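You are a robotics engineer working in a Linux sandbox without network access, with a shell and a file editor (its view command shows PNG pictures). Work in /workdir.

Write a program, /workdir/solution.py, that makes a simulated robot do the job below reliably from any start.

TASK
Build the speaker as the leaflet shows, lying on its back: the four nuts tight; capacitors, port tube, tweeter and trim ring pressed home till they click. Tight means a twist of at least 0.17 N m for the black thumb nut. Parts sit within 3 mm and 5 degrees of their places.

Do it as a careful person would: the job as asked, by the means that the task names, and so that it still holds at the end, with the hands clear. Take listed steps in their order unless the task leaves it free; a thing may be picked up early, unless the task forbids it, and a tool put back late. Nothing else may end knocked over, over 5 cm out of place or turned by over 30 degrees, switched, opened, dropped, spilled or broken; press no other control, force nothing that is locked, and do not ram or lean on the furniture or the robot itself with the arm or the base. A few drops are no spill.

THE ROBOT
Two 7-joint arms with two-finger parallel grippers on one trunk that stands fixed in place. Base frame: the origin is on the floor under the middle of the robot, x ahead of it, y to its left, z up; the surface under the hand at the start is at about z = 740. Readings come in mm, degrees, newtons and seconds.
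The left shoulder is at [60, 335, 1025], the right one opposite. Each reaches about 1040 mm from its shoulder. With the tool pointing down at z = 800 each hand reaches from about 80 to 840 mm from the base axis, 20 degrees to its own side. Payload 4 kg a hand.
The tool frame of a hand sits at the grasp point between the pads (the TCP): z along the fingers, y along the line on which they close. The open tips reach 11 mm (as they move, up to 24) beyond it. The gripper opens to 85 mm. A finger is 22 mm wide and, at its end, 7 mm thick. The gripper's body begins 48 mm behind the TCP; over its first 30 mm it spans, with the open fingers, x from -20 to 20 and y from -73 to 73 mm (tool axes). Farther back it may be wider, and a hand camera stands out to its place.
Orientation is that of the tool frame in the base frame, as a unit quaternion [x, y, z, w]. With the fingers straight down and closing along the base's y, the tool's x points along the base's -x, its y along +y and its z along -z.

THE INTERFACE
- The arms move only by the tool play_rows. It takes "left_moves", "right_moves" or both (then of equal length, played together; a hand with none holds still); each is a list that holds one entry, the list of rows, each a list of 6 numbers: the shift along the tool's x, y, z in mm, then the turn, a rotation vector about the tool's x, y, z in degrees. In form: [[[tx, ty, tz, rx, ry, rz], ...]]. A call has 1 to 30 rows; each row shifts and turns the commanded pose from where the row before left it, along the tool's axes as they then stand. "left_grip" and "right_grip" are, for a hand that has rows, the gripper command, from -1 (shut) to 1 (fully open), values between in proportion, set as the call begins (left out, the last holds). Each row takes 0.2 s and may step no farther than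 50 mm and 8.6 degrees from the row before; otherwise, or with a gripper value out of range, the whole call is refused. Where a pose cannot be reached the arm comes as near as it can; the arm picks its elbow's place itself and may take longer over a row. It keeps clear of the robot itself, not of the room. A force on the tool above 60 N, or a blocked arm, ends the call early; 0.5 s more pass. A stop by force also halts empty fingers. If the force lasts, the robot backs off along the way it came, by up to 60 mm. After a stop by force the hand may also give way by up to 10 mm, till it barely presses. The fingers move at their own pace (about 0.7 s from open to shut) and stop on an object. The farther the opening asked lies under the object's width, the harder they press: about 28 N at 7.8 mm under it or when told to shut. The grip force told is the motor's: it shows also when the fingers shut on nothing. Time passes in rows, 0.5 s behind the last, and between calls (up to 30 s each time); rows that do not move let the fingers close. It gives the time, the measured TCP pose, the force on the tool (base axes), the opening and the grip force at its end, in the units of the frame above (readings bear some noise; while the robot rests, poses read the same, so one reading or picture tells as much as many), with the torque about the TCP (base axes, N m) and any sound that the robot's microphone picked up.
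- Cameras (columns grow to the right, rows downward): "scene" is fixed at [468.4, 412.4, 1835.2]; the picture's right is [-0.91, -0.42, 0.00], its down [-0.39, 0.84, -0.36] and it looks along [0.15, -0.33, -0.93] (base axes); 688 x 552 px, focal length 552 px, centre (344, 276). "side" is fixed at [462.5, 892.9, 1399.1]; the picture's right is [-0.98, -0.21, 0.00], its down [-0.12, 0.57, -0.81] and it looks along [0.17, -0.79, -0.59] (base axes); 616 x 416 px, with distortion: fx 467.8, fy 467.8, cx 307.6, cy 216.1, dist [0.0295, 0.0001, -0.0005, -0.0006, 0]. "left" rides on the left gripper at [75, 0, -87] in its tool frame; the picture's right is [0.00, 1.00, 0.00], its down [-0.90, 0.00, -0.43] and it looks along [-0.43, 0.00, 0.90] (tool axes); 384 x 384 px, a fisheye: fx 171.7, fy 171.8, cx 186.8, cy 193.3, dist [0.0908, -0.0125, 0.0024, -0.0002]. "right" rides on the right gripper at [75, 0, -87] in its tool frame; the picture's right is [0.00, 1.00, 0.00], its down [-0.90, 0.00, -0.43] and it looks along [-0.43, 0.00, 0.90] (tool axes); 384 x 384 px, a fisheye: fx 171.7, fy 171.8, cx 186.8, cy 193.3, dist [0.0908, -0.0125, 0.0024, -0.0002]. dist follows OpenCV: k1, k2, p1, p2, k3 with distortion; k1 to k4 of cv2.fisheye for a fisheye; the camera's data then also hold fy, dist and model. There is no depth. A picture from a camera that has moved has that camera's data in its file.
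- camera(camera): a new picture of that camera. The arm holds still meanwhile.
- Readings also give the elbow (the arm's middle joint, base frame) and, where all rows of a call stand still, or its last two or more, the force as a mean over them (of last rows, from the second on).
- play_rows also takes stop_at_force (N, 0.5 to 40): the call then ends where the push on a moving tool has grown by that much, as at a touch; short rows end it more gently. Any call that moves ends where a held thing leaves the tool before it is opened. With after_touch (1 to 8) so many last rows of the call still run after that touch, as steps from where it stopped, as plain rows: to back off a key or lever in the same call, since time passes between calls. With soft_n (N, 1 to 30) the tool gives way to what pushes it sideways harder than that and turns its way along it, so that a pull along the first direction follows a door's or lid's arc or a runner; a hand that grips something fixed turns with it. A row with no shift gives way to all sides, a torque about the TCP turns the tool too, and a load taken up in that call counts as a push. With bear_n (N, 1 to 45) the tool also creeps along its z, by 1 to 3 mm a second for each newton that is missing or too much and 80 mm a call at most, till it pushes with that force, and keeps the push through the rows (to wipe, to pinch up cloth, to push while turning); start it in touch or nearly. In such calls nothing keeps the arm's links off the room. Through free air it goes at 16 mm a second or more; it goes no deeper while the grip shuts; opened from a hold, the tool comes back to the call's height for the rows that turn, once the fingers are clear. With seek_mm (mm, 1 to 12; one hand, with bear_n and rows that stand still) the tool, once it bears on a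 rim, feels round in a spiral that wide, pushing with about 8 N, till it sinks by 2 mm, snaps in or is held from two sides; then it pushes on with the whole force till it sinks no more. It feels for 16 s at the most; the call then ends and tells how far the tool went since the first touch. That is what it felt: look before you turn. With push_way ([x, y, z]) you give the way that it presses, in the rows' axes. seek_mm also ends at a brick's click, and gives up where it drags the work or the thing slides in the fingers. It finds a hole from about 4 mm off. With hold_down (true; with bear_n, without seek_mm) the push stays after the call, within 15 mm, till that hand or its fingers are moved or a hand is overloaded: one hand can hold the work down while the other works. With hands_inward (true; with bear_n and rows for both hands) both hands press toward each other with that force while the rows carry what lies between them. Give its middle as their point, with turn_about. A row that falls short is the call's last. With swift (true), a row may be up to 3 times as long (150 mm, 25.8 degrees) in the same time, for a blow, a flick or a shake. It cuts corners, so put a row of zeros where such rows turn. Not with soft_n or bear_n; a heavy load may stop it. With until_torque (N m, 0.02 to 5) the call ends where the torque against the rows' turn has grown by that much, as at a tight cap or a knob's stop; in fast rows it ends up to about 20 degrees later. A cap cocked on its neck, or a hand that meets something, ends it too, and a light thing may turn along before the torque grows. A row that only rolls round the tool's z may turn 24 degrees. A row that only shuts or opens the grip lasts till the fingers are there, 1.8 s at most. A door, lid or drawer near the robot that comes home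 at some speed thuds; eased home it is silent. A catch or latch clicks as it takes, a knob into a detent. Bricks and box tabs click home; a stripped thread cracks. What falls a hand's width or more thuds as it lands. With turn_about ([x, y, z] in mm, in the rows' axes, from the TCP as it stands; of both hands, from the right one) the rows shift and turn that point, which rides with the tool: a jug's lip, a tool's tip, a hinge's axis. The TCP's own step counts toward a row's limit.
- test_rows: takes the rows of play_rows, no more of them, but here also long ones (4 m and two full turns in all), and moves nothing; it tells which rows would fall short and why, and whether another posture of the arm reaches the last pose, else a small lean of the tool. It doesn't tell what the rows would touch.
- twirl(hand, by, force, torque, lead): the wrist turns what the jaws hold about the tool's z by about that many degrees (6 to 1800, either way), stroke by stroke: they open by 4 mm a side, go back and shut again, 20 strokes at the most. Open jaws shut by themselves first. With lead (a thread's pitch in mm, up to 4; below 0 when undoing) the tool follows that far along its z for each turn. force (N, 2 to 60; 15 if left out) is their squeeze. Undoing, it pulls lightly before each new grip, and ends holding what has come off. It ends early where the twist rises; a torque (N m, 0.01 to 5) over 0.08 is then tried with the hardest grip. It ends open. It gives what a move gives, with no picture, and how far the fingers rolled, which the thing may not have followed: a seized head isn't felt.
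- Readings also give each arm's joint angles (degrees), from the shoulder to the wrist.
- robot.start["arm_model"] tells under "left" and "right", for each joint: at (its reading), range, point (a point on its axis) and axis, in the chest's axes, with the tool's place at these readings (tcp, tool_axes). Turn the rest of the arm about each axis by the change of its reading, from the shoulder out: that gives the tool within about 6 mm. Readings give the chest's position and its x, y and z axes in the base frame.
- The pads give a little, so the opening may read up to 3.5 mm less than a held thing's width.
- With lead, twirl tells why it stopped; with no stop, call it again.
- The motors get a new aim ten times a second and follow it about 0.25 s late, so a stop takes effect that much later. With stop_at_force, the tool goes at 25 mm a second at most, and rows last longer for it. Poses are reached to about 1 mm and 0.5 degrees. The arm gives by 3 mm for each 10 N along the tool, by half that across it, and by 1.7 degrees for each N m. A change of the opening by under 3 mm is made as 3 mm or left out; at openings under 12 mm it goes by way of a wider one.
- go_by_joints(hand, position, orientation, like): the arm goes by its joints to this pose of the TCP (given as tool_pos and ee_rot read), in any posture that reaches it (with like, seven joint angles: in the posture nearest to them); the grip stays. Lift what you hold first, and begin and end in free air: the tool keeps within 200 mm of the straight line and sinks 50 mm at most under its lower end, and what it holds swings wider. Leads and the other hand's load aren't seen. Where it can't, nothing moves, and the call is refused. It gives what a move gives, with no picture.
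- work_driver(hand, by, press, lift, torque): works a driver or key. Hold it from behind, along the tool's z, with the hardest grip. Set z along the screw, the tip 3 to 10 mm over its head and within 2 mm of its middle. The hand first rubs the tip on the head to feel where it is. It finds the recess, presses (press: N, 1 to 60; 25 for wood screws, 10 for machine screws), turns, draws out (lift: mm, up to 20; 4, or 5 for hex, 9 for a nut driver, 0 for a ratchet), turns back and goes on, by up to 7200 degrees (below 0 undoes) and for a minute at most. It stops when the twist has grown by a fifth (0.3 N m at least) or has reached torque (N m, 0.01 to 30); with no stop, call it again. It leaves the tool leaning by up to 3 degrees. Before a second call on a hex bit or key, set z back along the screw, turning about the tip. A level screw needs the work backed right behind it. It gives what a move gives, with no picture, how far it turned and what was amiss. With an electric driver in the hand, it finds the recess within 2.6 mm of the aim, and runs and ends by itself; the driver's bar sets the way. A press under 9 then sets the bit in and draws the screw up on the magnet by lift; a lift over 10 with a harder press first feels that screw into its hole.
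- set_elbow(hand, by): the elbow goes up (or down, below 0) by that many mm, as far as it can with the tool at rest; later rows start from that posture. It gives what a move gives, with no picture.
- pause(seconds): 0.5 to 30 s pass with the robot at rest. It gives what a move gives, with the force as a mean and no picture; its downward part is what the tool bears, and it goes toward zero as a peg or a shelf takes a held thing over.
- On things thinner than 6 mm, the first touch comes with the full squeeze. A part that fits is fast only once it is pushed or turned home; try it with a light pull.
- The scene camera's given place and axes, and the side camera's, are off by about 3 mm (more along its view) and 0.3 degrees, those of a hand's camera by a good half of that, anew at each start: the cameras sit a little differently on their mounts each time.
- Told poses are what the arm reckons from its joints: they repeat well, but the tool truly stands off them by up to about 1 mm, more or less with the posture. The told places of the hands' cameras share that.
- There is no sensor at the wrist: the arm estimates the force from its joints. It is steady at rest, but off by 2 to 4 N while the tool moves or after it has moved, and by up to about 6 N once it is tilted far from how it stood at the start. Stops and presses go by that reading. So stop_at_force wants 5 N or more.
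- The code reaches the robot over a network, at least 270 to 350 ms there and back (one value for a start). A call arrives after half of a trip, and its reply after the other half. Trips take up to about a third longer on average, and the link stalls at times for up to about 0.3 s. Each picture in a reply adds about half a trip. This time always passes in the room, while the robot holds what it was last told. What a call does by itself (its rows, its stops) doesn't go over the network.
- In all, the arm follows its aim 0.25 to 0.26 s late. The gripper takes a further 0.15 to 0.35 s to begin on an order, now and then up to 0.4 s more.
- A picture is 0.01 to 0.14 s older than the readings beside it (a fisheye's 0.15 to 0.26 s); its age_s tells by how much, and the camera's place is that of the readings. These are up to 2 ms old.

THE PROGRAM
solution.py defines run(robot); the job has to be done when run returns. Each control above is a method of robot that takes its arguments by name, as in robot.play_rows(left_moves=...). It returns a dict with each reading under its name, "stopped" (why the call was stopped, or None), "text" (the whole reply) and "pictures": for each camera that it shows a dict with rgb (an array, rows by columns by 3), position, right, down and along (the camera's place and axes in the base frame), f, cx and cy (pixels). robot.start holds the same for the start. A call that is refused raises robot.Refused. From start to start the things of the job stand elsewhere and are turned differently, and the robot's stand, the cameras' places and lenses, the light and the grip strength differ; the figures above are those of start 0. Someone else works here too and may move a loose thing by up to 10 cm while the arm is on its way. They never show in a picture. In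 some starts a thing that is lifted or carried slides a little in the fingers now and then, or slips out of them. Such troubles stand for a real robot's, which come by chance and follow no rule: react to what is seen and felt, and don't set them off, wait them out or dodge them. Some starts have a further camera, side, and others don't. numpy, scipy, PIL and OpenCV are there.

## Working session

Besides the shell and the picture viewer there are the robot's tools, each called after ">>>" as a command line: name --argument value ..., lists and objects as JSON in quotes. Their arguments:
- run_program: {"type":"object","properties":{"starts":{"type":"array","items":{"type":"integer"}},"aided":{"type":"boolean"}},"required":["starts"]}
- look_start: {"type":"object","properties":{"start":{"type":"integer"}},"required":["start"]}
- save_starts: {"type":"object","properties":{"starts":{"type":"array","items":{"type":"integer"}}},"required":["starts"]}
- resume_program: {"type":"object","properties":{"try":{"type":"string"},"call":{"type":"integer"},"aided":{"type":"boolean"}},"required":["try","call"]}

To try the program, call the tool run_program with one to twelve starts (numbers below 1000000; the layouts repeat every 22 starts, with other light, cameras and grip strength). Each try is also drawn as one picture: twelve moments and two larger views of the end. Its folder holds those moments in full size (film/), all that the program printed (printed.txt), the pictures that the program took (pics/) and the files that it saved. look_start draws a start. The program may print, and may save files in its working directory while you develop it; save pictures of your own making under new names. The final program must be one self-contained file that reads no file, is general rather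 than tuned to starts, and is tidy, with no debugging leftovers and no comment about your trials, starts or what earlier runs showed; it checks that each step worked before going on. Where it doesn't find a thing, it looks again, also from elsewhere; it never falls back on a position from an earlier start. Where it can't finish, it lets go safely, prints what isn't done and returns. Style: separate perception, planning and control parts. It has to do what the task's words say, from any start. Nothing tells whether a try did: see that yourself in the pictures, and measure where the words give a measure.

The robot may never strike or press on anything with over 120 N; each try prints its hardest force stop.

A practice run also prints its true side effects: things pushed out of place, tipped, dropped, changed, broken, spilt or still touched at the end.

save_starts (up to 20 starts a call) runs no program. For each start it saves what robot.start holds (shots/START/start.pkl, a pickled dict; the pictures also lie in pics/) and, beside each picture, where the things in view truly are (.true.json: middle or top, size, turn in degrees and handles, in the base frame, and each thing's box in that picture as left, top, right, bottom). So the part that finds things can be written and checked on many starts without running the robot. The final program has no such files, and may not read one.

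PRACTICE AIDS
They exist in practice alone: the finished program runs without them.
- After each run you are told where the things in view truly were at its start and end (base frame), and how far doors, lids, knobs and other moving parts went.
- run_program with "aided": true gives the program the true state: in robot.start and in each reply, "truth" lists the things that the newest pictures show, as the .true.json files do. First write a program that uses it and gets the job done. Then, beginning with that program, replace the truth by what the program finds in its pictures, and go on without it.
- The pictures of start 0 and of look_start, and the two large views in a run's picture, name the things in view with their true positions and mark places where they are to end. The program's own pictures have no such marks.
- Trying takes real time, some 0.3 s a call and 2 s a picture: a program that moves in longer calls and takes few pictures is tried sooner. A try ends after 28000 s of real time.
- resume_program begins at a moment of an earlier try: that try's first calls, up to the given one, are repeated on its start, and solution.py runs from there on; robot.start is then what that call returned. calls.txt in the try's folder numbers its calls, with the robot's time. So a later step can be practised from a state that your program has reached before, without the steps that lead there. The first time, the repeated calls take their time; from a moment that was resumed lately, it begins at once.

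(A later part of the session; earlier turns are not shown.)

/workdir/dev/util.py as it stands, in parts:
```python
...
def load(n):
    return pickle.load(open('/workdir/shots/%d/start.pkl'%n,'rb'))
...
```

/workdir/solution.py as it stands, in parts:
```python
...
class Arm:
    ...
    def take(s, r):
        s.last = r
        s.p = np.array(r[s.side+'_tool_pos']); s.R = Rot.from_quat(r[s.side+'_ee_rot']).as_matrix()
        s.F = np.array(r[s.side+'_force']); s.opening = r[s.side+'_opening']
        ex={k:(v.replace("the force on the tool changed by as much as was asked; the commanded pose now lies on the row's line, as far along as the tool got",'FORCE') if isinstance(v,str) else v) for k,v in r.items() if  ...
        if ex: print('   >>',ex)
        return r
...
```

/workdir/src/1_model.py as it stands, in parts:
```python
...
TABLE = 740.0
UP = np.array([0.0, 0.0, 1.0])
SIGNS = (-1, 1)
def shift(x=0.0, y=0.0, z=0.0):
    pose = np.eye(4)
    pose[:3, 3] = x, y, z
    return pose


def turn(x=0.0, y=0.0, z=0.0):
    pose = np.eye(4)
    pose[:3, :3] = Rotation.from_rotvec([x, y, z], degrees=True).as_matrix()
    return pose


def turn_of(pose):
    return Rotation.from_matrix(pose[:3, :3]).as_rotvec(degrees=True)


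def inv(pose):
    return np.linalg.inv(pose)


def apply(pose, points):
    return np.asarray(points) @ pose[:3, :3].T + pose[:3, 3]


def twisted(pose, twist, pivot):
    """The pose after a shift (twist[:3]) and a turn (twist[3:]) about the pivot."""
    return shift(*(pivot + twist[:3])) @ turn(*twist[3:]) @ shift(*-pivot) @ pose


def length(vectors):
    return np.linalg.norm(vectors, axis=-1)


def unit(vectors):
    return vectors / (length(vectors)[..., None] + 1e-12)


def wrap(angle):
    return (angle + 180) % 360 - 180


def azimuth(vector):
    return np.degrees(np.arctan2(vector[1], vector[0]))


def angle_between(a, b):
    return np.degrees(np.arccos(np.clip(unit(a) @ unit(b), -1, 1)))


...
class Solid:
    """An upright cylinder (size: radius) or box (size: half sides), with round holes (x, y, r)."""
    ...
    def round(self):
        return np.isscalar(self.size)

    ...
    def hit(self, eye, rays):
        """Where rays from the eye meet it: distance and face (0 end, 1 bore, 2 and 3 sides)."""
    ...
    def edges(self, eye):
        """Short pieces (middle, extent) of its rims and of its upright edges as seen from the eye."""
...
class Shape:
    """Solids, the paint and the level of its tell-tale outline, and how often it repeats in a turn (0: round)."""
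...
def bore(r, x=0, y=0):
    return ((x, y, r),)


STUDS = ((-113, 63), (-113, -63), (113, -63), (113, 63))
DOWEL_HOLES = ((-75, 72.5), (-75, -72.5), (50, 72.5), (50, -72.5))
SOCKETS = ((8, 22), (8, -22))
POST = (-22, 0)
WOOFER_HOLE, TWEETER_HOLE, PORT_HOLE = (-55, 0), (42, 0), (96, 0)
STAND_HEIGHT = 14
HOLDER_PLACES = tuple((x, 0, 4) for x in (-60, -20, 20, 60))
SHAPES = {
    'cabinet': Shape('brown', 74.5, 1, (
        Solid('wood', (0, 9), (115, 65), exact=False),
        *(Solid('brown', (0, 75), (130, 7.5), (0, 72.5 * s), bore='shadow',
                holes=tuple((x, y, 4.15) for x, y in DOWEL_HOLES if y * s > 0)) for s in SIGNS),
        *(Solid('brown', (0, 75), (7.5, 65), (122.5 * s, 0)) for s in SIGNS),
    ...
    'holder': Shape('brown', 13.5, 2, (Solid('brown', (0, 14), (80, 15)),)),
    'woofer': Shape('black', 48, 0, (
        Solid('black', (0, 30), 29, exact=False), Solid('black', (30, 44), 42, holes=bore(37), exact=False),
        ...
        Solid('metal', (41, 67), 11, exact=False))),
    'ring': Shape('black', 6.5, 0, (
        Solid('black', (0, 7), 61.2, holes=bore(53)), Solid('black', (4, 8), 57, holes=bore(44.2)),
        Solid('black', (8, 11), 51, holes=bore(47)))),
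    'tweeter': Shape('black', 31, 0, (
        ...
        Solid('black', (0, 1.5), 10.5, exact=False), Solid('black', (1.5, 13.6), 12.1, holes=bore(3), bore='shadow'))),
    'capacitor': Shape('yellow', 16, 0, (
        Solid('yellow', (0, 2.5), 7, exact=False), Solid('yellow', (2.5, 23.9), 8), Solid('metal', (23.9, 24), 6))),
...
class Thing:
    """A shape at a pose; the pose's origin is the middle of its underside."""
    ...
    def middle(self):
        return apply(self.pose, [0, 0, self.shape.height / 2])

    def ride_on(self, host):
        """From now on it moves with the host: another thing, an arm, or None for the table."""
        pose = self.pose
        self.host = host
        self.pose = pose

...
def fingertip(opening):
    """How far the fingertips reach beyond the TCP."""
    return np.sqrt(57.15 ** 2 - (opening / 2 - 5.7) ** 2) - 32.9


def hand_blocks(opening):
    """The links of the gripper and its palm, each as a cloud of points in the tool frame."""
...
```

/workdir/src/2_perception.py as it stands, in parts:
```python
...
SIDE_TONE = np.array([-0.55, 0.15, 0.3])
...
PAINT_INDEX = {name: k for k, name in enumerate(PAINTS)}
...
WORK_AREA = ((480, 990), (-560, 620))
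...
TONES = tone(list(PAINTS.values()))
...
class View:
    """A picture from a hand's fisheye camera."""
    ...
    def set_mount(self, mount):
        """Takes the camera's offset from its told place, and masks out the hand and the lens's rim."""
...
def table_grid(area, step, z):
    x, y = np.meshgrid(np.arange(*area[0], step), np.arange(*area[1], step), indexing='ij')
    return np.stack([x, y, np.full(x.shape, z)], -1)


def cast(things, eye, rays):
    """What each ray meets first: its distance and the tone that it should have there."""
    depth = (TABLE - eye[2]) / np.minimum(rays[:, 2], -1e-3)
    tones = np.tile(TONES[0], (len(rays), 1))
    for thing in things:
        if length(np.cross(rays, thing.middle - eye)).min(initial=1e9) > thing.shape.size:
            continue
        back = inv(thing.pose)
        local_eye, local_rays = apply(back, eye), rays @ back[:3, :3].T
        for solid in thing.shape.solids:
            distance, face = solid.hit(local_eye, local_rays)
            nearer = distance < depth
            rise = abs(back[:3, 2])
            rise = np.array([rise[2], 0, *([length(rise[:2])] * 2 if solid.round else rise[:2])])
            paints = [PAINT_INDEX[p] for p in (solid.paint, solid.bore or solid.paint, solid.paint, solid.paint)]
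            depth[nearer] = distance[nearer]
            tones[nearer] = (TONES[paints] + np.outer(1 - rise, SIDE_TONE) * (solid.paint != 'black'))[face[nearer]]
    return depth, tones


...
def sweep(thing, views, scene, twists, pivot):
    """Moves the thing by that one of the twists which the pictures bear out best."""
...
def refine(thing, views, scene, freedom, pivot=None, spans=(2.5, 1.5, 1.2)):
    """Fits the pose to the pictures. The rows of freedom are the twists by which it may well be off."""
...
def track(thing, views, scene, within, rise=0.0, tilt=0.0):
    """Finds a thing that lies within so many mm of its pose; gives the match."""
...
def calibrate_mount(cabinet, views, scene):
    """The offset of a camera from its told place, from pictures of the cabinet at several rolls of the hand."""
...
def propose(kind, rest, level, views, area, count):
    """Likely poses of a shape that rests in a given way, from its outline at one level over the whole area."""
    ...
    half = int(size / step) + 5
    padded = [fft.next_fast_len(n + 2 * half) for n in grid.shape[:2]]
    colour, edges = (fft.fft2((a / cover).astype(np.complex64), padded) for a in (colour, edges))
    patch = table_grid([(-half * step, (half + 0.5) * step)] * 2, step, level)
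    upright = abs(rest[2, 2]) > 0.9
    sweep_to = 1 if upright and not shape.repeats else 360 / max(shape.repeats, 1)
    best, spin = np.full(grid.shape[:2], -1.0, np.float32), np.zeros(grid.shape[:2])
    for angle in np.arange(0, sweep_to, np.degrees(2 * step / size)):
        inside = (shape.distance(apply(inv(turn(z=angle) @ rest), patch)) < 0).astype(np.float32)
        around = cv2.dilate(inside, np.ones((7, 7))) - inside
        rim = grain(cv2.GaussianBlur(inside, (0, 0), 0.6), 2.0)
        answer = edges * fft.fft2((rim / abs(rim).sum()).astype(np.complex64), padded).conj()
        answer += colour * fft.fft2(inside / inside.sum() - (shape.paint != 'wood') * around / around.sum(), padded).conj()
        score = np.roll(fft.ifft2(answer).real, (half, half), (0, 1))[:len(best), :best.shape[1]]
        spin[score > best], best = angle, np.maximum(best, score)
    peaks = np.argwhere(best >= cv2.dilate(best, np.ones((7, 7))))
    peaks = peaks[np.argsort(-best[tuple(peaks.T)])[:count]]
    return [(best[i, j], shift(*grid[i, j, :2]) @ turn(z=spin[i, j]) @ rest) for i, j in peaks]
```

```bash
cd /workdir/src; python3 - <<'E'
s=open('1_model.py').read()
s=s.replace('''        Solid('black', (0, 7), 61.2, holes=bore(53)), Solid('black', (4, 8), 57, holes=bore(44.2)),
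        Solid('black', (8, 11), 51, holes=bore(47)))),''','''        Solid('black', (0, 10.7), 60.1, holes=bore(53)), Solid('black', (3.7, 9.3), 54, holes=bore(45.7)),
        Solid('black', (9.3, 12), 56, holes=bore(50), exact=False))),''').replace("'ring': Shape('black', 6.5,","'ring': Shape('black', 9,")
s=s.replace("'woofer': Shape('black', 48, 0","'woofer': Shape('yellow', 45.5, 0")
open('1_model.py','w').write(s)
s=open('2_perception.py').read()
a=s.index("    for thing in things:\n        if length(np.cross");b=s.index("    return depth, tones")
s=s[:a]+'''    for thing in things:
        to_middle = thing.middle - eye
        near = np.flatnonzero(to_middle @ to_middle - (rays @ to_middle) ** 2 < thing.shape.size ** 2 + 1)
        if not len(near):
            continue
        back = inv(thing.pose)
        local_eye, local_rays, up = apply(back, eye), rays[near] @ back[:3, :3].T, abs(back[:3, 2])
        for solid in thing.shape.solids:
            distance, face = solid.hit(local_eye, local_rays)
            first = distance < depth[near]
            shade = 1 - np.array([up[2], 0, *([length(up[:2])] * 2 if solid.round else up[:2])])
            paints = [PAINT_INDEX[p] for p in (solid.paint, solid.bore or solid.paint, solid.paint, solid.paint)]
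            depth[near[first]] = distance[first]
            tones[near[first]] = (TONES[paints] + np.outer(shade, SIDE_TONE) * (solid.paint != 'black'))[face[first]]
'''+s[b:]
s=s.replace("        inside = (shape.distance(apply(inv(turn(z=angle) @ rest), patch)) < 0).astype(np.float32)\n","        local = apply(inv(turn(z=angle) @ rest), patch)\n        inside = np.any([s.distance(local) < 0 for s in shape.solids if s.paint == shape.paint], 0).astype(np.float32)\n")
open('2_perception.py','w').write(s)
E
cat > 3_planning.py <<'E'
# ======================================================================================
# Planning
# ======================================================================================

@dataclass(frozen=True)
class Hold:
    """How a part is handled.

    point: where the fingertips reach, in its frame; headings: ways the hand may face there (None: any);
    width, gape, release: openings on it, before taking it and after letting go; leans: in order of liking;
    entry: its height over its seat where it first meets the work; drop: that at which it is let go.
    """
    point: tuple
    headings: tuple
    width: float
    gape: float
    release: float
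    leans: tuple
    entry: float
    drop: float = 0.0


LEANS = (10, 18, 26, 34, 42)
HOLDS = {
    'board': Hold((*POST, 3.5), (180, 150, 210), 8, 26, 18, (0, 10, 20, 30), 14),
    'capacitor': Hold((0, 0, 10), None, 16, 32, 24, (0, 8, 16, 24, 32, 40), 8.3),
    'coil': Hold((0, 0, 2.5), None, 31.5, 46, 37, (0, 8, 16, 24, 32), 19),
    'pad': Hold((0, 0, 10), (0, 180), 21, 48, 36, (15, 5, 25, 35), 8, 1),
    'brace': Hold((0, 0, 4), (90, 270), 12, 28, 22, (10, 0, 20, 30), 24),
    'dowel': Hold((0, 0, 12), None, 8, 22, 16, (10, 18, 26, 34), 20, 9.5),
    'baffle': Hold((5.7, 0, 1.2), (90, 270), 37, 50, 48, (0, 10, 20), 20),
    'nut': Hold((0, 0, 2.5), None, 23.2, 36, 32, (0, 10, 20, 30), 8),
    'tweeter': Hold((0, 0, 15), None, 51.4, 68, 60, LEANS, 23, 9.5),
    'port': Hold((0, 0, 33), None, 39, 56, 48, LEANS, 45, 13.5),
    'woofer': Hold((0, 0, 43), None, 22, 40, 34, LEANS, 44.5),
    'ring': Hold((0, -52.8, 1.5), None, 15, 32, 22, (0, 6, 12, 18, 26, 34, 42), 4.5, 3),
}
CAMERA_HOUSING = np.array(list(product(np.linspace(40, 100, 5), np.linspace(-35, 35, 6), (-76, -100, -125))))


def pointing(heading, lean=0.0):
    """The tool pointing down, its camera toward the heading and its fingers leaning that way."""
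    return turn(z=heading) @ turn(x=180) @ turn(y=lean)


def heading_of(tool):
    return azimuth(tool[:3, 1]) + 90


def hand_points(opening):
    return np.vstack(hand_blocks(opening) + [CAMERA_HOUSING])


def shape_points(shape):
    return np.vstack([solid.edges(np.array([1e3, 0, 0]))[:, :3] for solid in shape.solids])


def clearance(points, things):
    """The least distance of the points from the table and the things, up to 20 mm."""
    least = min(20.0, 4 * (points[:, 2].min() - TABLE))
    for thing in things:
        near = points[length(points - thing.middle) < thing.shape.size + least]
        if len(near):
            least = min(least, thing.distance(near).min())
    return least


class Relief:
    """How high things stand over each spot of the table, widened by a margin."""
    STEP = 4
    AREA = ((380, 1080), (-700, 760))

    def __init__(self, things, margin):
        grid = table_grid(self.AREA, self.STEP, TABLE)
        eye = np.array([700, 0, 1e5])
        rays = unit(grid - eye).reshape(-1, 3)
        tops = (eye[2] + cast(things, eye, rays)[0] * rays[:, 2]).reshape(grid.shape[:2])
        width = 2 * int(np.ceil(margin / self.STEP)) + 1
        self.tops = cv2.dilate(tops, cv2.getStructuringElement(cv2.MORPH_ELLIPSE, (width, width)))

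    def under(self, points):
        cells = ((points[..., :2] - [a[0] for a in self.AREA]) / self.STEP).round().astype(int)
        cells = np.clip(cells, 0, np.array(self.tops.shape) - 1)
        return self.tops[cells[..., 0], cells[..., 1]]


class Reach:
    """What one arm can reach."""

    def __init__(self, start, side):
        model = start['arm_model'][side]
        joints = np.array(model['point'])
        self.shoulder = start['chest position'] + joints[1] @ np.array(start['chest axes'])
        self.span = length(joints[3] - joints[1]) + length(joints[5] - joints[3])
        self.hand = length(model['tcp'] - joints[5])
        self.roll_sign = np.sign(np.dot(model['axis'][6], model['tool_axes'][2]))
        self.roll_limit = model['range'][6][1]

    def to_wrist(self, tool):
        return apply(tool, [0, 0, -self.hand]) - self.shoulder

    def spare(self, tool):
        return self.span - length(self.to_wrist(tool))

    def roll(self, tool):
        """The heading of the hand from the line of the arm; the wrist cannot roll through 180."""
        return wrap(heading_of(tool) - azimuth(self.to_wrist(tool)))

    def allows(self, tool, lift=0.0):
        return abs(self.roll(tool)) < 152 and self.spare(tool) > 8 and self.spare(shift(z=lift) @ tool) > 4

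    def between(self, start, end, shares):
        """Poses on the straight way between two, with the wrist rolling the way that it can."""
        ends = []
        for tool in (start, end):
            heading = azimuth(self.to_wrist(tool)) + self.roll(tool)
            ends.append(np.r_[tool[:3, 3], heading, turn_of(inv(pointing(heading)) @ tool)])
        blends = ends[0] + np.outer(shares, ends[1] - ends[0])
        return [shift(*b[:3]) @ pointing(b[3]) @ turn(*b[4:]) for b in blends]


def effort(poses, pace):
    """For each pose of a path, how many rows it takes to get there."""
    steps = [inv(a) @ b for a, b in zip(poses, poses[1:])]
    return np.cumsum([0] + [max(length(s[:3, 3]) / pace, length(turn_of(s)) / 8, 1e-6) for s in steps])


def straight_path(reach, start, end, pace):
    count = int(np.ceil(effort(reach.between(start, end, np.linspace(0, 1, 9)), pace)[-1]))
    return reach.between(start, end, np.arange(1, count + 1) / count)


def clear_path(reach, start, end, body, relief, headroom, floor, pace):
    """A path up, across and down on which the body (points in the tool frame) stays over the relief."""
    shares = np.linspace(0, 1, 61)
    poses = reach.between(start, end, shares)
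    need = []
    for pose in poses:
        points = apply(pose, body)
        need.append(pose[2, 3] + (np.maximum(relief.under(points) + headroom, floor) - points[:, 2]).max())
    run = length((end - start)[:2, 3]) + length(turn_of(inv(start) @ end))
    need = np.maximum(need, min(start[2, 3], end[2, 3]))
    need = np.minimum(np.maximum.accumulate(np.maximum(need, start[2, 3])),
                      np.maximum.accumulate(np.maximum(need, end[2, 3])[::-1])[::-1])
    need[0], need[-1] = max(need[0], start[2, 3]), max(need[-1], end[2, 3])
    heights = (need - np.maximum(run * abs(shares[:, None] - shares) - 10, 0)).max(1)

    def lifted(at):
        return [shift(z=z - p[2, 3]) @ p for p, z in zip(reach.between(start, end, at), np.interp(at, shares, heights))]

    rows = effort(lifted(shares), pace)
    across = lifted(np.interp(np.linspace(0, rows[-1], int(np.ceil(rows[-1])) + 1), rows, shares))
    up = straight_path(reach, start, across[0], 0.7 * pace) if across[0][2, 3] > start[2, 3] + 0.01 else []
    down = straight_path(reach, across[-1], end, 0.7 * pace) if across[-1][2, 3] > end[2, 3] + 0.01 else []
    return up + across[1:] + across[-1:] * bool(down) + down


def grasps(part):
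    """Ways to hold an upright part: the tool's pose in its frame, and how little that way is liked."""
    hold = HOLDS[part.kind]
    for (rank, lean), heading in product(enumerate(hold.leans), hold.headings or range(0, 360, 15)):
        corner = shift(z=11 * np.sin(np.radians(lean)))
        at = shift(*hold.point) @ turn(z=heading) if hold.headings else turn(z=heading) @ shift(*hold.point)
        yield corner @ at @ pointing(0, lean) @ shift(z=-fingertip(hold.width)), rank


def awkwardness(reach, tool, openings, things, lift, roll=0.0):
    """A cost for having the hand at a pose; infinite where it cannot be."""
    if not reach.allows(tool, lift):
        return np.inf
    room = clearance(apply(tool, np.vstack([hand_points(w) for w in openings])), things)
    if room < 0:
        return np.inf
    return 12 / (room + 1.5) + abs(reach.roll(tool) - roll) / 90 + max(0, 25 - reach.spare(tool)) / 12


def seatings(part, seat):
    """The poses in which a part fits its seat."""
    count = part.shape.repeats or 24
    return [seat @ turn(z=360 * k / count) for k in range(count)]


E
cat > 4_control.py <<'E'
# ======================================================================================
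# Control
# ======================================================================================

STILL = [0.0] * 6
TOUCH_FORCE = 5
GIVE = 0.85  # mm by which the commanded pose sinks below the tool for each newton that it bears on


class Setback(Exception):
    """A step did not go as planned; it may be tried again."""


class Arm:
    """One arm with its gripper and camera. pose is where the tool is, aim where it was told to be."""

    def __init__(self, robot, side):
        self.robot, self.side = robot, side
        self.reach = Reach(robot.start, side)
        self.outward = np.sign(self.reach.shoulder[1])
        self.mount, self.load = np.eye(4), None
        self.read(robot.start)
        self.aim = self.pose

    def read(self, reply):
        self.pose = shift(*reply[self.side + '_tool_pos'])
        self.pose[:3, :3] = Rotation.from_quat(reply[self.side + '_ee_rot']).as_matrix()
        self.force = np.array(reply[self.side + '_force'])
        self.opening = reply[self.side + '_opening']
        self.wrist = self.reach.roll_sign * reply[self.side + '_joint angles'][6]
        self.stopped = reply.get('stopped') or ''
        self.heard = str(reply.get('heard') or '')

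    def play(self, rows, opening=None, **options):
        if opening is not None:
            options[self.side + '_grip'] = float(opening / 42.5 - 1)
        for k in range(0, len(rows), 30):
            options[self.side + '_moves'] = [np.array(rows[k:k + 30], float).tolist()]
            self.read(self.robot.play_rows(**options))
            if self.stopped:
                self.aim = self.pose
                break
        if self.load and ('left the tool' in self.stopped or self.opening < 3):
            raise Setback(f'the {self.load.kind} left the fingers')

    def follow(self, poses, settle=0, **options):
        steps = [inv(a) @ b for a, b in zip([self.aim] + poses, poses)]
        self.aim = poses[-1]
        self.play([np.r_[s[:3, 3], turn_of(s)] for s in steps] + [STILL] * settle, **options)

    def miss(self, goal):
        return length((self.pose - goal)[:3, 3]) + 2 * length(turn_of(inv(goal) @ self.pose))

    def go_along(self, poses, opening=None):
        """Moves through free air and checks that the tool got there."""
        self.follow(poses, settle=2, opening=opening)
        if self.stopped:
            raise Setback(f'the {self.side} arm was stopped on its way')
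        if 3 < self.miss(poses[-1]) < 40:
            self.aim = self.pose
            self.follow(straight_path(self.reach, self.aim, poses[-1], 20), settle=2)
        if self.miss(poses[-1]) > 6:
            self.aim = self.pose
            raise Setback(f'the {self.side} arm fell short')
        self.aim = self.reach.between(self.aim, self.pose, [0.6])[0]

    def go(self, goal, pace=30, opening=None):
        self.go_along(straight_path(self.reach, self.aim, goal, pace), opening)

    def feel_down(self, goal, pace=3, force=TOUCH_FORCE):
        """Lines up over the goal and goes down to it; True if it touched something first."""
        over = shift(z=max(self.aim[2, 3] - goal[2, 3] - 1, 0)) @ goal
        path = straight_path(self.reach, self.aim, over, pace) + straight_path(self.reach, over, goal, pace)
        self.follow(path, stop_at_force=force)
        return bool(self.stopped)

    def rise(self, height):
        """Straight up, by as much of the height as the arm can reach."""
        while height > 10 and self.reach.spare(shift(z=height) @ self.pose) < 2:
            height -= 5
        self.follow(straight_path(self.reach, self.aim, shift(z=height) @ self.pose, 48), settle=2)
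        self.aim = self.pose

    def grip(self, opening):
        self.play([STILL], opening)

    def bear(self, force, rows=10, **options):
        """Presses straight down; True if something clicked."""
        self.play([STILL] * rows, bear_n=force, push_way=(-self.aim[2, :3]).tolist(), **options)
        if not self.stopped:
            self.aim = shift(z=-GIVE * max(self.force[2], 0)) @ self.pose
        return 'snap' in self.heard or 'click' in self.heard

    def seek(self, force, width):
        """Feels round for the hole that the held part stands on the rim of, and presses it in."""
        return self.bear(force, rows=2, seek_mm=width)

    def twirl(self, **options):
        self.read(self.robot.twirl(hand=self.side, **options))
        self.aim = self.pose

    def look(self):
        return View(self.robot.camera(camera=self.side)['pictures'][self.side], self.pose, self.opening, self.mount)


E
cat > 5_job.py <<'E'
# ======================================================================================
# The job
# ======================================================================================

KIT = (('baffle', 1), ('woofer', 1), ('ring', 1), ('board', 1), ('holder', 1), ('pad', 2), ('tweeter', 1),
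       ('port', 1), ('coil', 1), ('nut', 4), ('capacitor', 2), ('brace', 1))
STEPS = (
    ('board', 'cabinet', (60, 0, 13)),
    *(('capacitor', 'board', (*at, 2)) for at in SOCKETS),
    ('coil', 'board', (*POST, 2)),
    *(('pad', 'cabinet', (-55, 27 * s, 9)) for s in SIGNS),
    ('brace', 'cabinet', (2, 0, 40)),
    *(('dowel', 'cabinet', (*at, 55)) for at in DOWEL_HOLES),
    ('baffle', 'cabinet', (0, 0, 75)),
    *(('nut', 'baffle', (*at, 12)) for at in STUDS),
    ('tweeter', 'baffle', (*TWEETER_HOLE, -11)),
    ('port', 'baffle', (*PORT_HOLE, -33)),
    ('woofer', 'baffle', (*WOOFER_HOLE, -32.5)),
    ('ring', 'baffle', (*WOOFER_HOLE, 12)),
)
SEEN = 0.36
PRESS_OPENINGS = {'capacitor': 0, 'tweeter': 32, 'port': 24, 'ring': 85}
PRESS_FORCE = 32
NUT_PITCH, NUT_TORQUE = 1.0, 0.25


class Job:
    def __init__(self, robot):
        self.arms = [Arm(robot, 'left'), Arm(robot, 'right')]
        self.scene, self.fitted = [], []

    def first(self, kind):
        return next(t for t in self.scene if t.kind == kind)

    def others(self, *things):
        return [t for t in self.scene if t not in things]

    # ---- moving about

    def travel(self, arm, goal, opening=None):
        body = np.vstack([hand_points(w) for w in (arm.opening, opening or arm.opening)])
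        relief = Relief(self.others(arm.load), 14)
        if arm.load:
            body = np.vstack([body, apply(arm.load.local, shape_points(arm.load.shape))])
            path = clear_path(arm.reach, arm.aim, goal, body, relief, 20, TABLE, 36)
        else:
            path = clear_path(arm.reach, arm.aim, goal, body, relief, 20, TABLE + 80, 46)
        arm.go_along(path, opening)

    def park(self, arm):
        spot = shift(470, 440 * arm.outward, 960) @ pointing(0)
        if arm.miss(spot) > 10:
            self.travel(arm, spot)

    def call_up(self, arm):
        """Clears the other arm out of this one's way."""
        for other in self.arms:
            if other is not arm:
                self.park(other)

    # ---- finding things

    def overview(self, arm):
        views = []
        for x, y, z, heading, lean in ((690, 470, 980, -90, 0), (760, 300, 960, 0, 20), (600, 330, 980, 0, 0)):
            self.travel(arm, shift(x, y * arm.outward, z) @ pointing(heading * arm.outward, lean), 85)
            views.append(arm.look())
        return views

    def find(self, kind, count, views):
        foot = TABLE + STAND_HEIGHT * (kind == 'baffle')
        found = []
        for score, pose in propose(kind, shift(z=foot), foot + SHAPES[kind].level, views, WORK_AREA, 40):
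            thing = Thing(kind, pose)
            column = np.array([[*thing.middle[:2], z] for z in TABLE + np.arange(1, 60, 5)])
            if all(t.distance(column).min() > 3 for t in self.scene + [t for _, t in found]):
                found.append((track(thing, views, self.scene, 3) + score / 2, thing))
            if len(found) == count + 3:
                break
        return [thing for _, thing in sorted(found, key=lambda f: -f[0])[:count]]

    def calibrate(self, arm):
        cabinet, views = self.first('cabinet'), []
        away = (cabinet.middle - arm.reach.shoulder)[:2]
        spot = arm.reach.shoulder[:2] + unit(away) * min(length(away), arm.reach.span - 45)
        for roll in (120, 40, -40, -120):
            self.travel(arm, shift(*spot, TABLE + 145) @ pointing(azimuth(away) + roll * arm.outward))
            views.append(arm.look())
        arm.mount = calibrate_mount(cabinet, views, self.scene)

    def survey(self):
        seen = [self.overview(arm) for arm in self.arms]
        self.scene += self.find('cabinet', 1, seen[0] + seen[1])
        for arm, views in zip(self.arms, seen):
            self.call_up(arm)
            self.calibrate(arm)
            for view in views:
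                view.set_mount(arm.mount)
        for kind, count in KIT:
            self.scene += self.find(kind, count, seen[0] + seen[1])
        self.scene.append(Thing('stand', self.first('baffle').pose @ shift(z=-STAND_HEIGHT)))
        for place in HOLDER_PLACES:
            self.scene.append(Thing('dowel', self.first('holder').pose @ shift(*place)))
            self.scene[-1].ride_on(self.first('holder'))

    def search(self, arm, part):
        views = self.overview(arm)
        base = part.host if part.host in self.scene else part
        self.scene.remove(base)
        base.pose = self.find(base.kind, 1, views)[0].pose
        self.scene.append(base)

    def sight_host(self, host, view):
        """Updates the pose of the work from a picture."""
        cabinet = self.first('cabinet')
        if host.kind != 'baffle' and track(cabinet, [view], self.scene, 6, 0.6, 0.1) < SEEN:
            raise Setback('the cabinet is not where it was')
        if host is not cabinet and track(host, [view], self.scene, 6 if host.kind == 'baffle' else 1, 0.6, 0.1) < SEEN * 0.7:
            raise Setback(f'the {host.kind} is not where it was')
        if host.kind == 'baffle':
            cabinet.pose, host.local = host.pose @ shift(z=-75), shift(z=75)

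    def sight_load(self, arm, view):
        """Updates how the held part sits in the fingers."""
        part = arm.load
        x, y, none = arm.pose[:3, 0], arm.pose[:3, 1], np.zeros(3)
        pivot = apply(arm.pose, [0, 0, fingertip(arm.opening) - 6])
        freedom = np.array([np.r_[0.4 * x, none], np.r_[0.3 * y, none], np.r_[0.6 * UP, none],
                            np.r_[none, 0.7 * y], np.r_[none, 0.5 * x], np.r_[none, UP * bool(part.shape.repeats)]])
        before = part.pose
        steady = refine(part, [view], self.scene, freedom, pivot)
        kept, part.pose = part.pose, before
        sweep(part, [view], self.scene, np.array([np.r_[-d * UP, none] for d in range(15)]), pivot)
        if refine(part, [view], self.scene, freedom, pivot) < steady + 0.1:
            part.pose = kept

    # ---- handling parts

    def plan(self, part, seat):
        """The arm, grasp and seating that get a part to its seat with the least trouble."""
        hold, others = HOLDS[part.kind], self.others(part)
        best, placings = (np.inf, None), {}
        for arm, (grasp, rank) in product(self.arms, grasps(part)):
            if rank >= best[0]:
                continue
            cost = rank + awkwardness(arm.reach, part.pose @ grasp, (hold.width, hold.gape), others, 70)
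            if cost >= best[0]:
                continue
            key = (arm.side, rank) if hold.headings is None else (arm.side, grasp.tobytes())
            if key not in placings:
                tools = [shift(z=hold.drop) @ self.canted(part, s) @ grasp for s in seatings(part, seat)]
                roll = 135 if part.kind == 'nut' else 0
                placings[key] = min(((awkwardness(arm.reach, t, (hold.release,), others, TABLE + 120 - seat[2, 3], roll), t)
                                     for t in tools), key=lambda p: p[0])
            cost += placings[key][0]
            if cost < best[0]:
                best = cost, (arm, grasp, placings[key][1] @ inv(grasp))
        return best[1]

    def canted(self, part, seat):
        """A pad goes in tilted, so that the gripper's linkage clears the wall beside it."""
        cabinet = self.first('cabinet')
        if part.kind != 'pad' or seat[2, 3] < TABLE + 5:
            return seat
        side = np.sign(apply(inv(cabinet.pose), seat[:3, 3])[1])
        return twisted(seat, np.r_[0, 0, 2, 8 * side * cabinet.pose[:3, 0]], seat[:3, 3])

    def pick(self, arm, part, grasp):
        hold = HOLDS[part.kind]
        tool = part.pose @ grasp
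        above = part.shape.height - hold.point[2] + 6
        back = turn(z=heading_of(tool))[:3, 0] * -20
        self.travel(arm, shift(*back[:2], above + 28) @ tool, hold.gape)
        view = arm.look()
        if part.host:
            track(part.host, [view], self.scene, 6)
        if track(part, [view], self.scene, 2 if part.host else 6) < SEEN:
            self.search(arm, part)
            raise Setback(f'the {part.kind} was not where it had been')
        tool = part.pose @ grasp
        arm.go(shift(z=above) @ tool)
        if arm.feel_down(tool, 5, 7) and arm.miss(tool) > 3:
            raise Setback(f'the fingers met something over the {part.kind}')
        arm.grip(0)
        if abs(arm.opening - hold.width) > 3.5:
            raise Setback(f'the fingers did not get the {part.kind}')
        arm.load = part
        part.ride_on(arm)
        gripped = apply(part.local @ grasp, [0, 0, fingertip(hold.width)])
        part.local = shift(y=-gripped[1]) @ part.local

    def let_go(self, arm, host):
        part, arm.load = arm.load, None
        part.ride_on(host)
        arm.grip(HOLDS[part.kind].release)

    def insert(self, arm, host, goal):
        """Lowers the held part to its goal, a pose in the host's frame."""
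        part, hold = arm.load, HOLDS[arm.load.kind]
        entry = hold.entry - hold.drop

        def tool(height):
            return shift(z=height) @ host.pose @ goal @ inv(part.local)

        def gap():
            return part.pose[2, 3] - (host.pose @ goal)[2, 3]

        hover = max(entry + 14, TABLE + 88 - (host.pose @ goal)[2, 3])
        self.travel(arm, tool(hover))
        for attempt in range(3):
            view = arm.look()
            self.sight_host(host, view)
            self.sight_load(arm, view)
            arm.go(tool(entry + 4), 20)
            if hover > entry + 30 and not attempt:
                view = arm.look()
                self.sight_host(host, view)
                self.sight_load(arm, view)
            arm.aim = arm.pose
            arm.feel_down(tool(0 if hold.drop else -1.5))
            print('  touch gap', round(gap(), 1), 'entry', entry, 'off', (part.pose - host.pose @ goal)[:2, 3].round(2))
            if part.kind == 'nut':
                if gap() < entry - 1:
                    return False
            elif part.kind == 'capacitor':
                if arm.seek(26, 3):
                    return True
            else:
                if gap() > 2:
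                    arm.seek(10, 3)
                if gap() < 2:
                    return False
            print('  not in', round(gap(), 1))
            arm.rise(entry + 10 - gap())
        raise Setback(f'the {part.kind} would not go in')

    def screw(self, arm, nut, host):
        for stroke in range(12):
            count = int((arm.reach.roll_limit - 12 - arm.wrist) / 24)
            arm.play([STILL] * 4 + [[0, 0, NUT_PITCH / 15, 0, 0, 24]] * count, 19, until_torque=0.2)
            if arm.stopped:
                break
            arm.load = None
            nut.ride_on(host)
            count = int((arm.reach.roll_limit - 12 + arm.wrist) / 24)
            arm.play([STILL] * 4 + [[0, 0, 0, 0, 0, -24]] * count, 31)
        arm.load = None
        nut.ride_on(host)
        arm.twirl(by=360, force=15, torque=NUT_TORQUE, lead=NUT_PITCH)
        print('  strokes', stroke, arm.stopped)

    def press(self, arm, part):
        opening = PRESS_OPENINGS[part.kind]
        top = {'capacitor': 24, 'tweeter': 32, 'port': 55, 'ring': 12}[part.kind]
        options = [(a, shift(*apply(part.pose, [0, 0, top + fingertip(opening)])) @ pointing(h))
                   for a in self.arms for h in range(0, 360, 15)]
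        arm, tool = min(options, key=lambda o: awkwardness(o[0].reach, o[1], (opening,), self.others(part), 40) + (o[0] is not arm))
        self.call_up(arm)
        self.travel(arm, shift(z=20) @ tool, opening)
        view = arm.look()
        self.sight_host(part.host, view)
        tool[:2, 3] = part.pose[:2, 3]
        arm.feel_down(shift(z=-2) @ tool)
        print('  press touch', (arm.pose - tool)[:3, 3].round(1))
        clicked = arm.bear(PRESS_FORCE)
        print('  pressed', (arm.pose - tool)[:3, 3].round(1), clicked, arm.force, arm.opening)
        arm.rise(22)
        return clicked

    def fit(self, part, host, seat):
        """One attempt at getting a part to its seat, a pose in the host's frame."""
        plan = self.plan(part, host.pose @ seat)
        if part.kind == 'nut' and (not plan or plan[1][2, 2] > -0.999):
            arm, grasp, goal = self.plan(part, host.pose @ shift(10, -45, 12))
            goal = inv(host.pose) @ goal
            self.call_up(arm)
            self.pick(arm, part, grasp)
            self.travel(arm, shift(z=12) @ host.pose @ goal @ inv(part.local))
            arm.feel_down(shift(z=-2) @ host.pose @ goal @ inv(part.local))
            self.let_go(arm, host)
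            part.local = goal
            arm.rise(30)
            plan = self.plan(part, host.pose @ seat)
        if not plan:
            raise Setback(f'no way to bring the {part.kind} to its place')
        arm, grasp, goal = plan
        goal = inv(host.pose) @ goal
        self.call_up(arm)
        self.pick(arm, part, grasp)
        clicked = self.insert(arm, host, goal)
        if part.kind == 'nut':
            self.screw(arm, part, host)
        else:
            self.let_go(arm, host)
        arm.rise(45)
        part.local = seat
        view = arm.look()
        self.sight_host(host, view)
        quality = track(part, [view], self.scene, 3)
        print('  seated', part.kind, round(quality, 2), (part.local - seat)[:3, 3].round(1), turn_of(part.local).round(1), clicked)
        if part.kind in PRESS_OPENINGS and not clicked:
            part.local = seat
            self.press(arm, part)

    def recover(self):
        for arm in self.arms:
            if arm.load:
                self.let_go(arm, None)
            if arm.pose[2, 3] < TABLE + 150:
                arm.rise(50)

    def step(self, kind, host, place):
        host = self.first(host)
        seat = shift(*place)
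        loose = [t for t in self.scene if t.kind == kind and t not in self.fitted]
        part = min(loose, key=lambda t: length(t.middle - host.middle) * (-1 if kind == 'nut' else 1))
        for attempt in range(3):
            try:
                self.fit(part, host, seat)
                self.fitted.append(part)
                return True
            except Setback as setback:
                print(setback)
                self.recover()
        return False


def run(robot):
    job = Job(robot)
    job.survey()
    for step in STEPS:
        job.step(*step)
E
cat > debug.py <<'E'


# ---- development logging (not part of the final program)
import pickle, time, traceback, builtins, sys
class Spy:
    def __init__(s, robot):
        s.r, s.start, s.Refused, s.log, s.clock = robot, robot.start, robot.Refused, [], robot.start.get('clock', 0)
    def __getattr__(s, name):
        def call(**kw):
            r = getattr(s.r, name)(**kw)
            s.clock = r.get('clock', s.clock)
            s.log.append((name, kw, r))
            if 'thud' in str(r.get('heard')): print('  (thud)')
            return r
        return call
_run, _step, _lines = run, Job.step, []
def print(*a):
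    _lines.append('%d %.0fs ' % (len(SPY.log), SPY.clock) + ' '.join(map(str, a)))
    open('notes.txt', 'a').write(_lines[-1] + '\n')
def _state(job):
    ix = lambda h: job.scene.index(h) if h in job.scene else None
    return dict(scene=[(t.kind, t.pose, ix(t.host)) for t in job.scene], fitted=[ix(t) for t in job.fitted], mounts=[a.mount for a in job.arms])
def _logged_step(job, *a):
    print('STEP', STEPS.index(a), a[0])
    STATES[STEPS.index(a)] = (len(SPY.log), _state(job))
    return _step(job, *a)
Job.step = _logged_step
STATES = {}
def run(robot):
    global SPY
    SPY = Spy(robot); t0 = time.time()
    try:
        if RESUME:
            old = pickle.load(open('/workdir/runs/%s/log.pkl' % RESUME[0], 'rb'))
            SPY.start = {**old['start'], **robot.pause(seconds=.5)}
            job = Job(SPY); st = old['states'][RESUME[1]][1]
            job.scene = [Thing(k, p) for k, p, h in st['scene']]
            for t, (k, p, h) in zip(job.scene, st['scene']):
                if h is not None: t.ride_on(job.scene[h])
            job.fitted = [job.scene[i] for i in st['fitted']]
            for a, m in zip(job.arms, st['mounts']): a.mount = m
            if 'experiment' in globals(): experiment(job)
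            else:
                for k in RESUME[2]: job.step(*STEPS[k])
        else:
            _run(SPY)
    except Exception:
        print(traceback.format_exc())
    print('END real %.0f' % (time.time() - t0))
    pickle.dump(dict(start=SPY.start, log=SPY.log, states=STATES), open('log.pkl', 'wb'))
E
cat > ../dev/build.sh <<'E'
#!/bin/bash
# build.sh final | build.sh "RESUME expr" [extra file]
cd /workdir; cat src/[1-5]_*.py > solution.py
if [ "$1" != final ]; then cat src/debug.py >> solution.py; echo "RESUME = ${1:-None}" >> solution.py; [ -n "$2" ] && cat $2 >> solution.py; fi
python3 -c "import ast;ast.parse(open('solution.py').read())"
E
chmod +x ../dev/build.sh; cd ../dev; python3 t2.py 1,2,3,4,5,6,9,14 | sed -n '5p;7p'; cat > t8.py <<'E'
from lib import *
W=pickle.load(open('worlds.pkl','rb'))
class Rb: start=pickle.load(open('/workdir/shots/0/start.pkl','rb'))
for n in W:
    j=Job(Rb);j.scene=[Thing(k,p) for k,p in W[n]]
    for pl in HOLDER_PLACES: j.scene.append(Thing('dowel',j.first('holder').pose@shift(*pl)))
    out=[];t0=time.time()
    for kind,host,place in STEPS:
        part=[t for t in j.scene if t.kind==kind and t not in j.fitted][0];host=j.first(host)
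        p=j.plan(part,host.pose@shift(*place))
        if p:
            a,g,goal=p;h=HOLDS[kind]
            out.append('%s %s l%.0f r%.0f>%.0f c%.0f>%.1f'%(kind[:4],a.side[0],angle_between(g[:3,2],-UP),a.reach.roll(part.pose@g),a.reach.roll(goal@g),clearance(apply(part.pose@g,hand_points(h.gape)),j.others(part)),clearance(apply(goal@g,hand_points(h.release)),j.others(part))))
        else: out.append(kind+' NONE')
        part.pose=host.pose@shift(*place);j.fitted.append(part)
    print(n,'%.0fs'%(time.time()-t0),' | '.join(out if n in(2,9) else [o for o in out if 'NONE' in o]))
E
python3 t8.py
```

```text
5 8.1s cabinet 0.66/0.60 0.18/0.43 | baffle 0.54/1.01 0.22/0.25 | ring 0.83/1.45 0.68/1.35 | woofer 0.79/1.28 0.56/0.75 | board 0.66/1.07 0.04/0.40 | holder 0.77/0.67 0.59/0.51 | pad 0.70/0.95 0.26/0.66 | tweeter 0.89/1.17 0.32/1.03 | port 0.81/1.38 0.41/0.80 | coil 0.57/1.21 0.32/0.93 | nut 0.76/0.92 0.40/0.78 | capacitor 0.59/0.59 0.22/0.37 | brace 0.75/1.25 0.19/1.01 e1.7
9 8.5s cabinet 0.72/0.56 0.15/0.40 | baffle 0.54/1.04 0.22/0.24 | ring 0.69/1.36 0.77/1.03 | woofer 0.76/1.29 0.62/0.64 | board 0.63/0.93 0.08/0.37 | holder 0.76/0.67 0.23/0.49 | pad 0.71/0.84 0.25/0.77 | tweeter 0.85/1.12 0.34/0.86 | port 0.77/1.28 0.49/0.77 | coil 0.56/1.25 0.34/0.91 | nut 0.71/0.93 0.36/0.77 | capacitor 0.58/0.52 0.39/0.36 | brace 0.69/1.28 0.29/1.03 e0.8
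1 30s board NONE | baffle NONE
2 29s boar r l0 r46>29 c16>7.6 | capa r l0 r27>17 c19>2.6 | capa r l0 r-4>0 c20>2.6 | coil r l0 r-7>44 c17>2.1 | pad r l5 r92>55 c5>1.3 | pad l l5 r-47>-67 c20>1.3 | brac r l10 r-7>-37 c18>11.1 | dowe l l18 r-8>24 c2>3.2 | dowe r l10 r8>-46 c2>2.5 | dowe r l10 r3>-30 c2>2.5 | dowe r l10 r-2>-37 c2>2.5 | baff l l0 r-2>30 c20>16.4 | nut l l0 r41>137 c9>3.1 | nut l l0 r3>142 c14>3.1 | nut l l0 r1>132 c14>3.1 | nut l l0 r-21>140 c9>3.1 | twee l l10 r-5>3 c20>3.3 | port l l26 r-7>-30 c20>2.7 | woof l l10 r0>-6 c20>17.3 | ring r l0 r-70>-18 c10>0.4
3 29s pad NONE
4 27s pad NONE
5 29s pad NONE
6 28s board NONE | baffle NONE
9 28s boar r l0 r40>36 c9>7.6 | capa r l0 r-0>-21 c20>2.6 | capa r l0 r-6>8 c20>2.6 | coil r l0 r-6>51 c17>2.1 | pad NONE | pad l l5 r-44>-64 c7>1.3 | brac r l10 r30>-29 c18>11.1 | dowe l l10 r5>25 c2>2.5 | dowe l l10 r3>32 c2>2.5 | dowe r l10 r-4>-22 c2>2.5 | dowe r l10 r8>-28 c2>2.5 | baff l l0 r3>32 c20>16.4 | nut l l0 r1>141 c12>3.1 | nut l l0 r-5>130 c11>3.1 | nut l l0 r4>133 c14>3.1 | nut r l10 r-20>47 c14>3.1 | twee l l10 r5>5 c20>3.3 | port l l18 r-4>-25 c20>2.8 | woof l l18 r8>-3 c20>17.3 | ring l l18 r-4>3 c9>0.4
14 31s board NONE
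```

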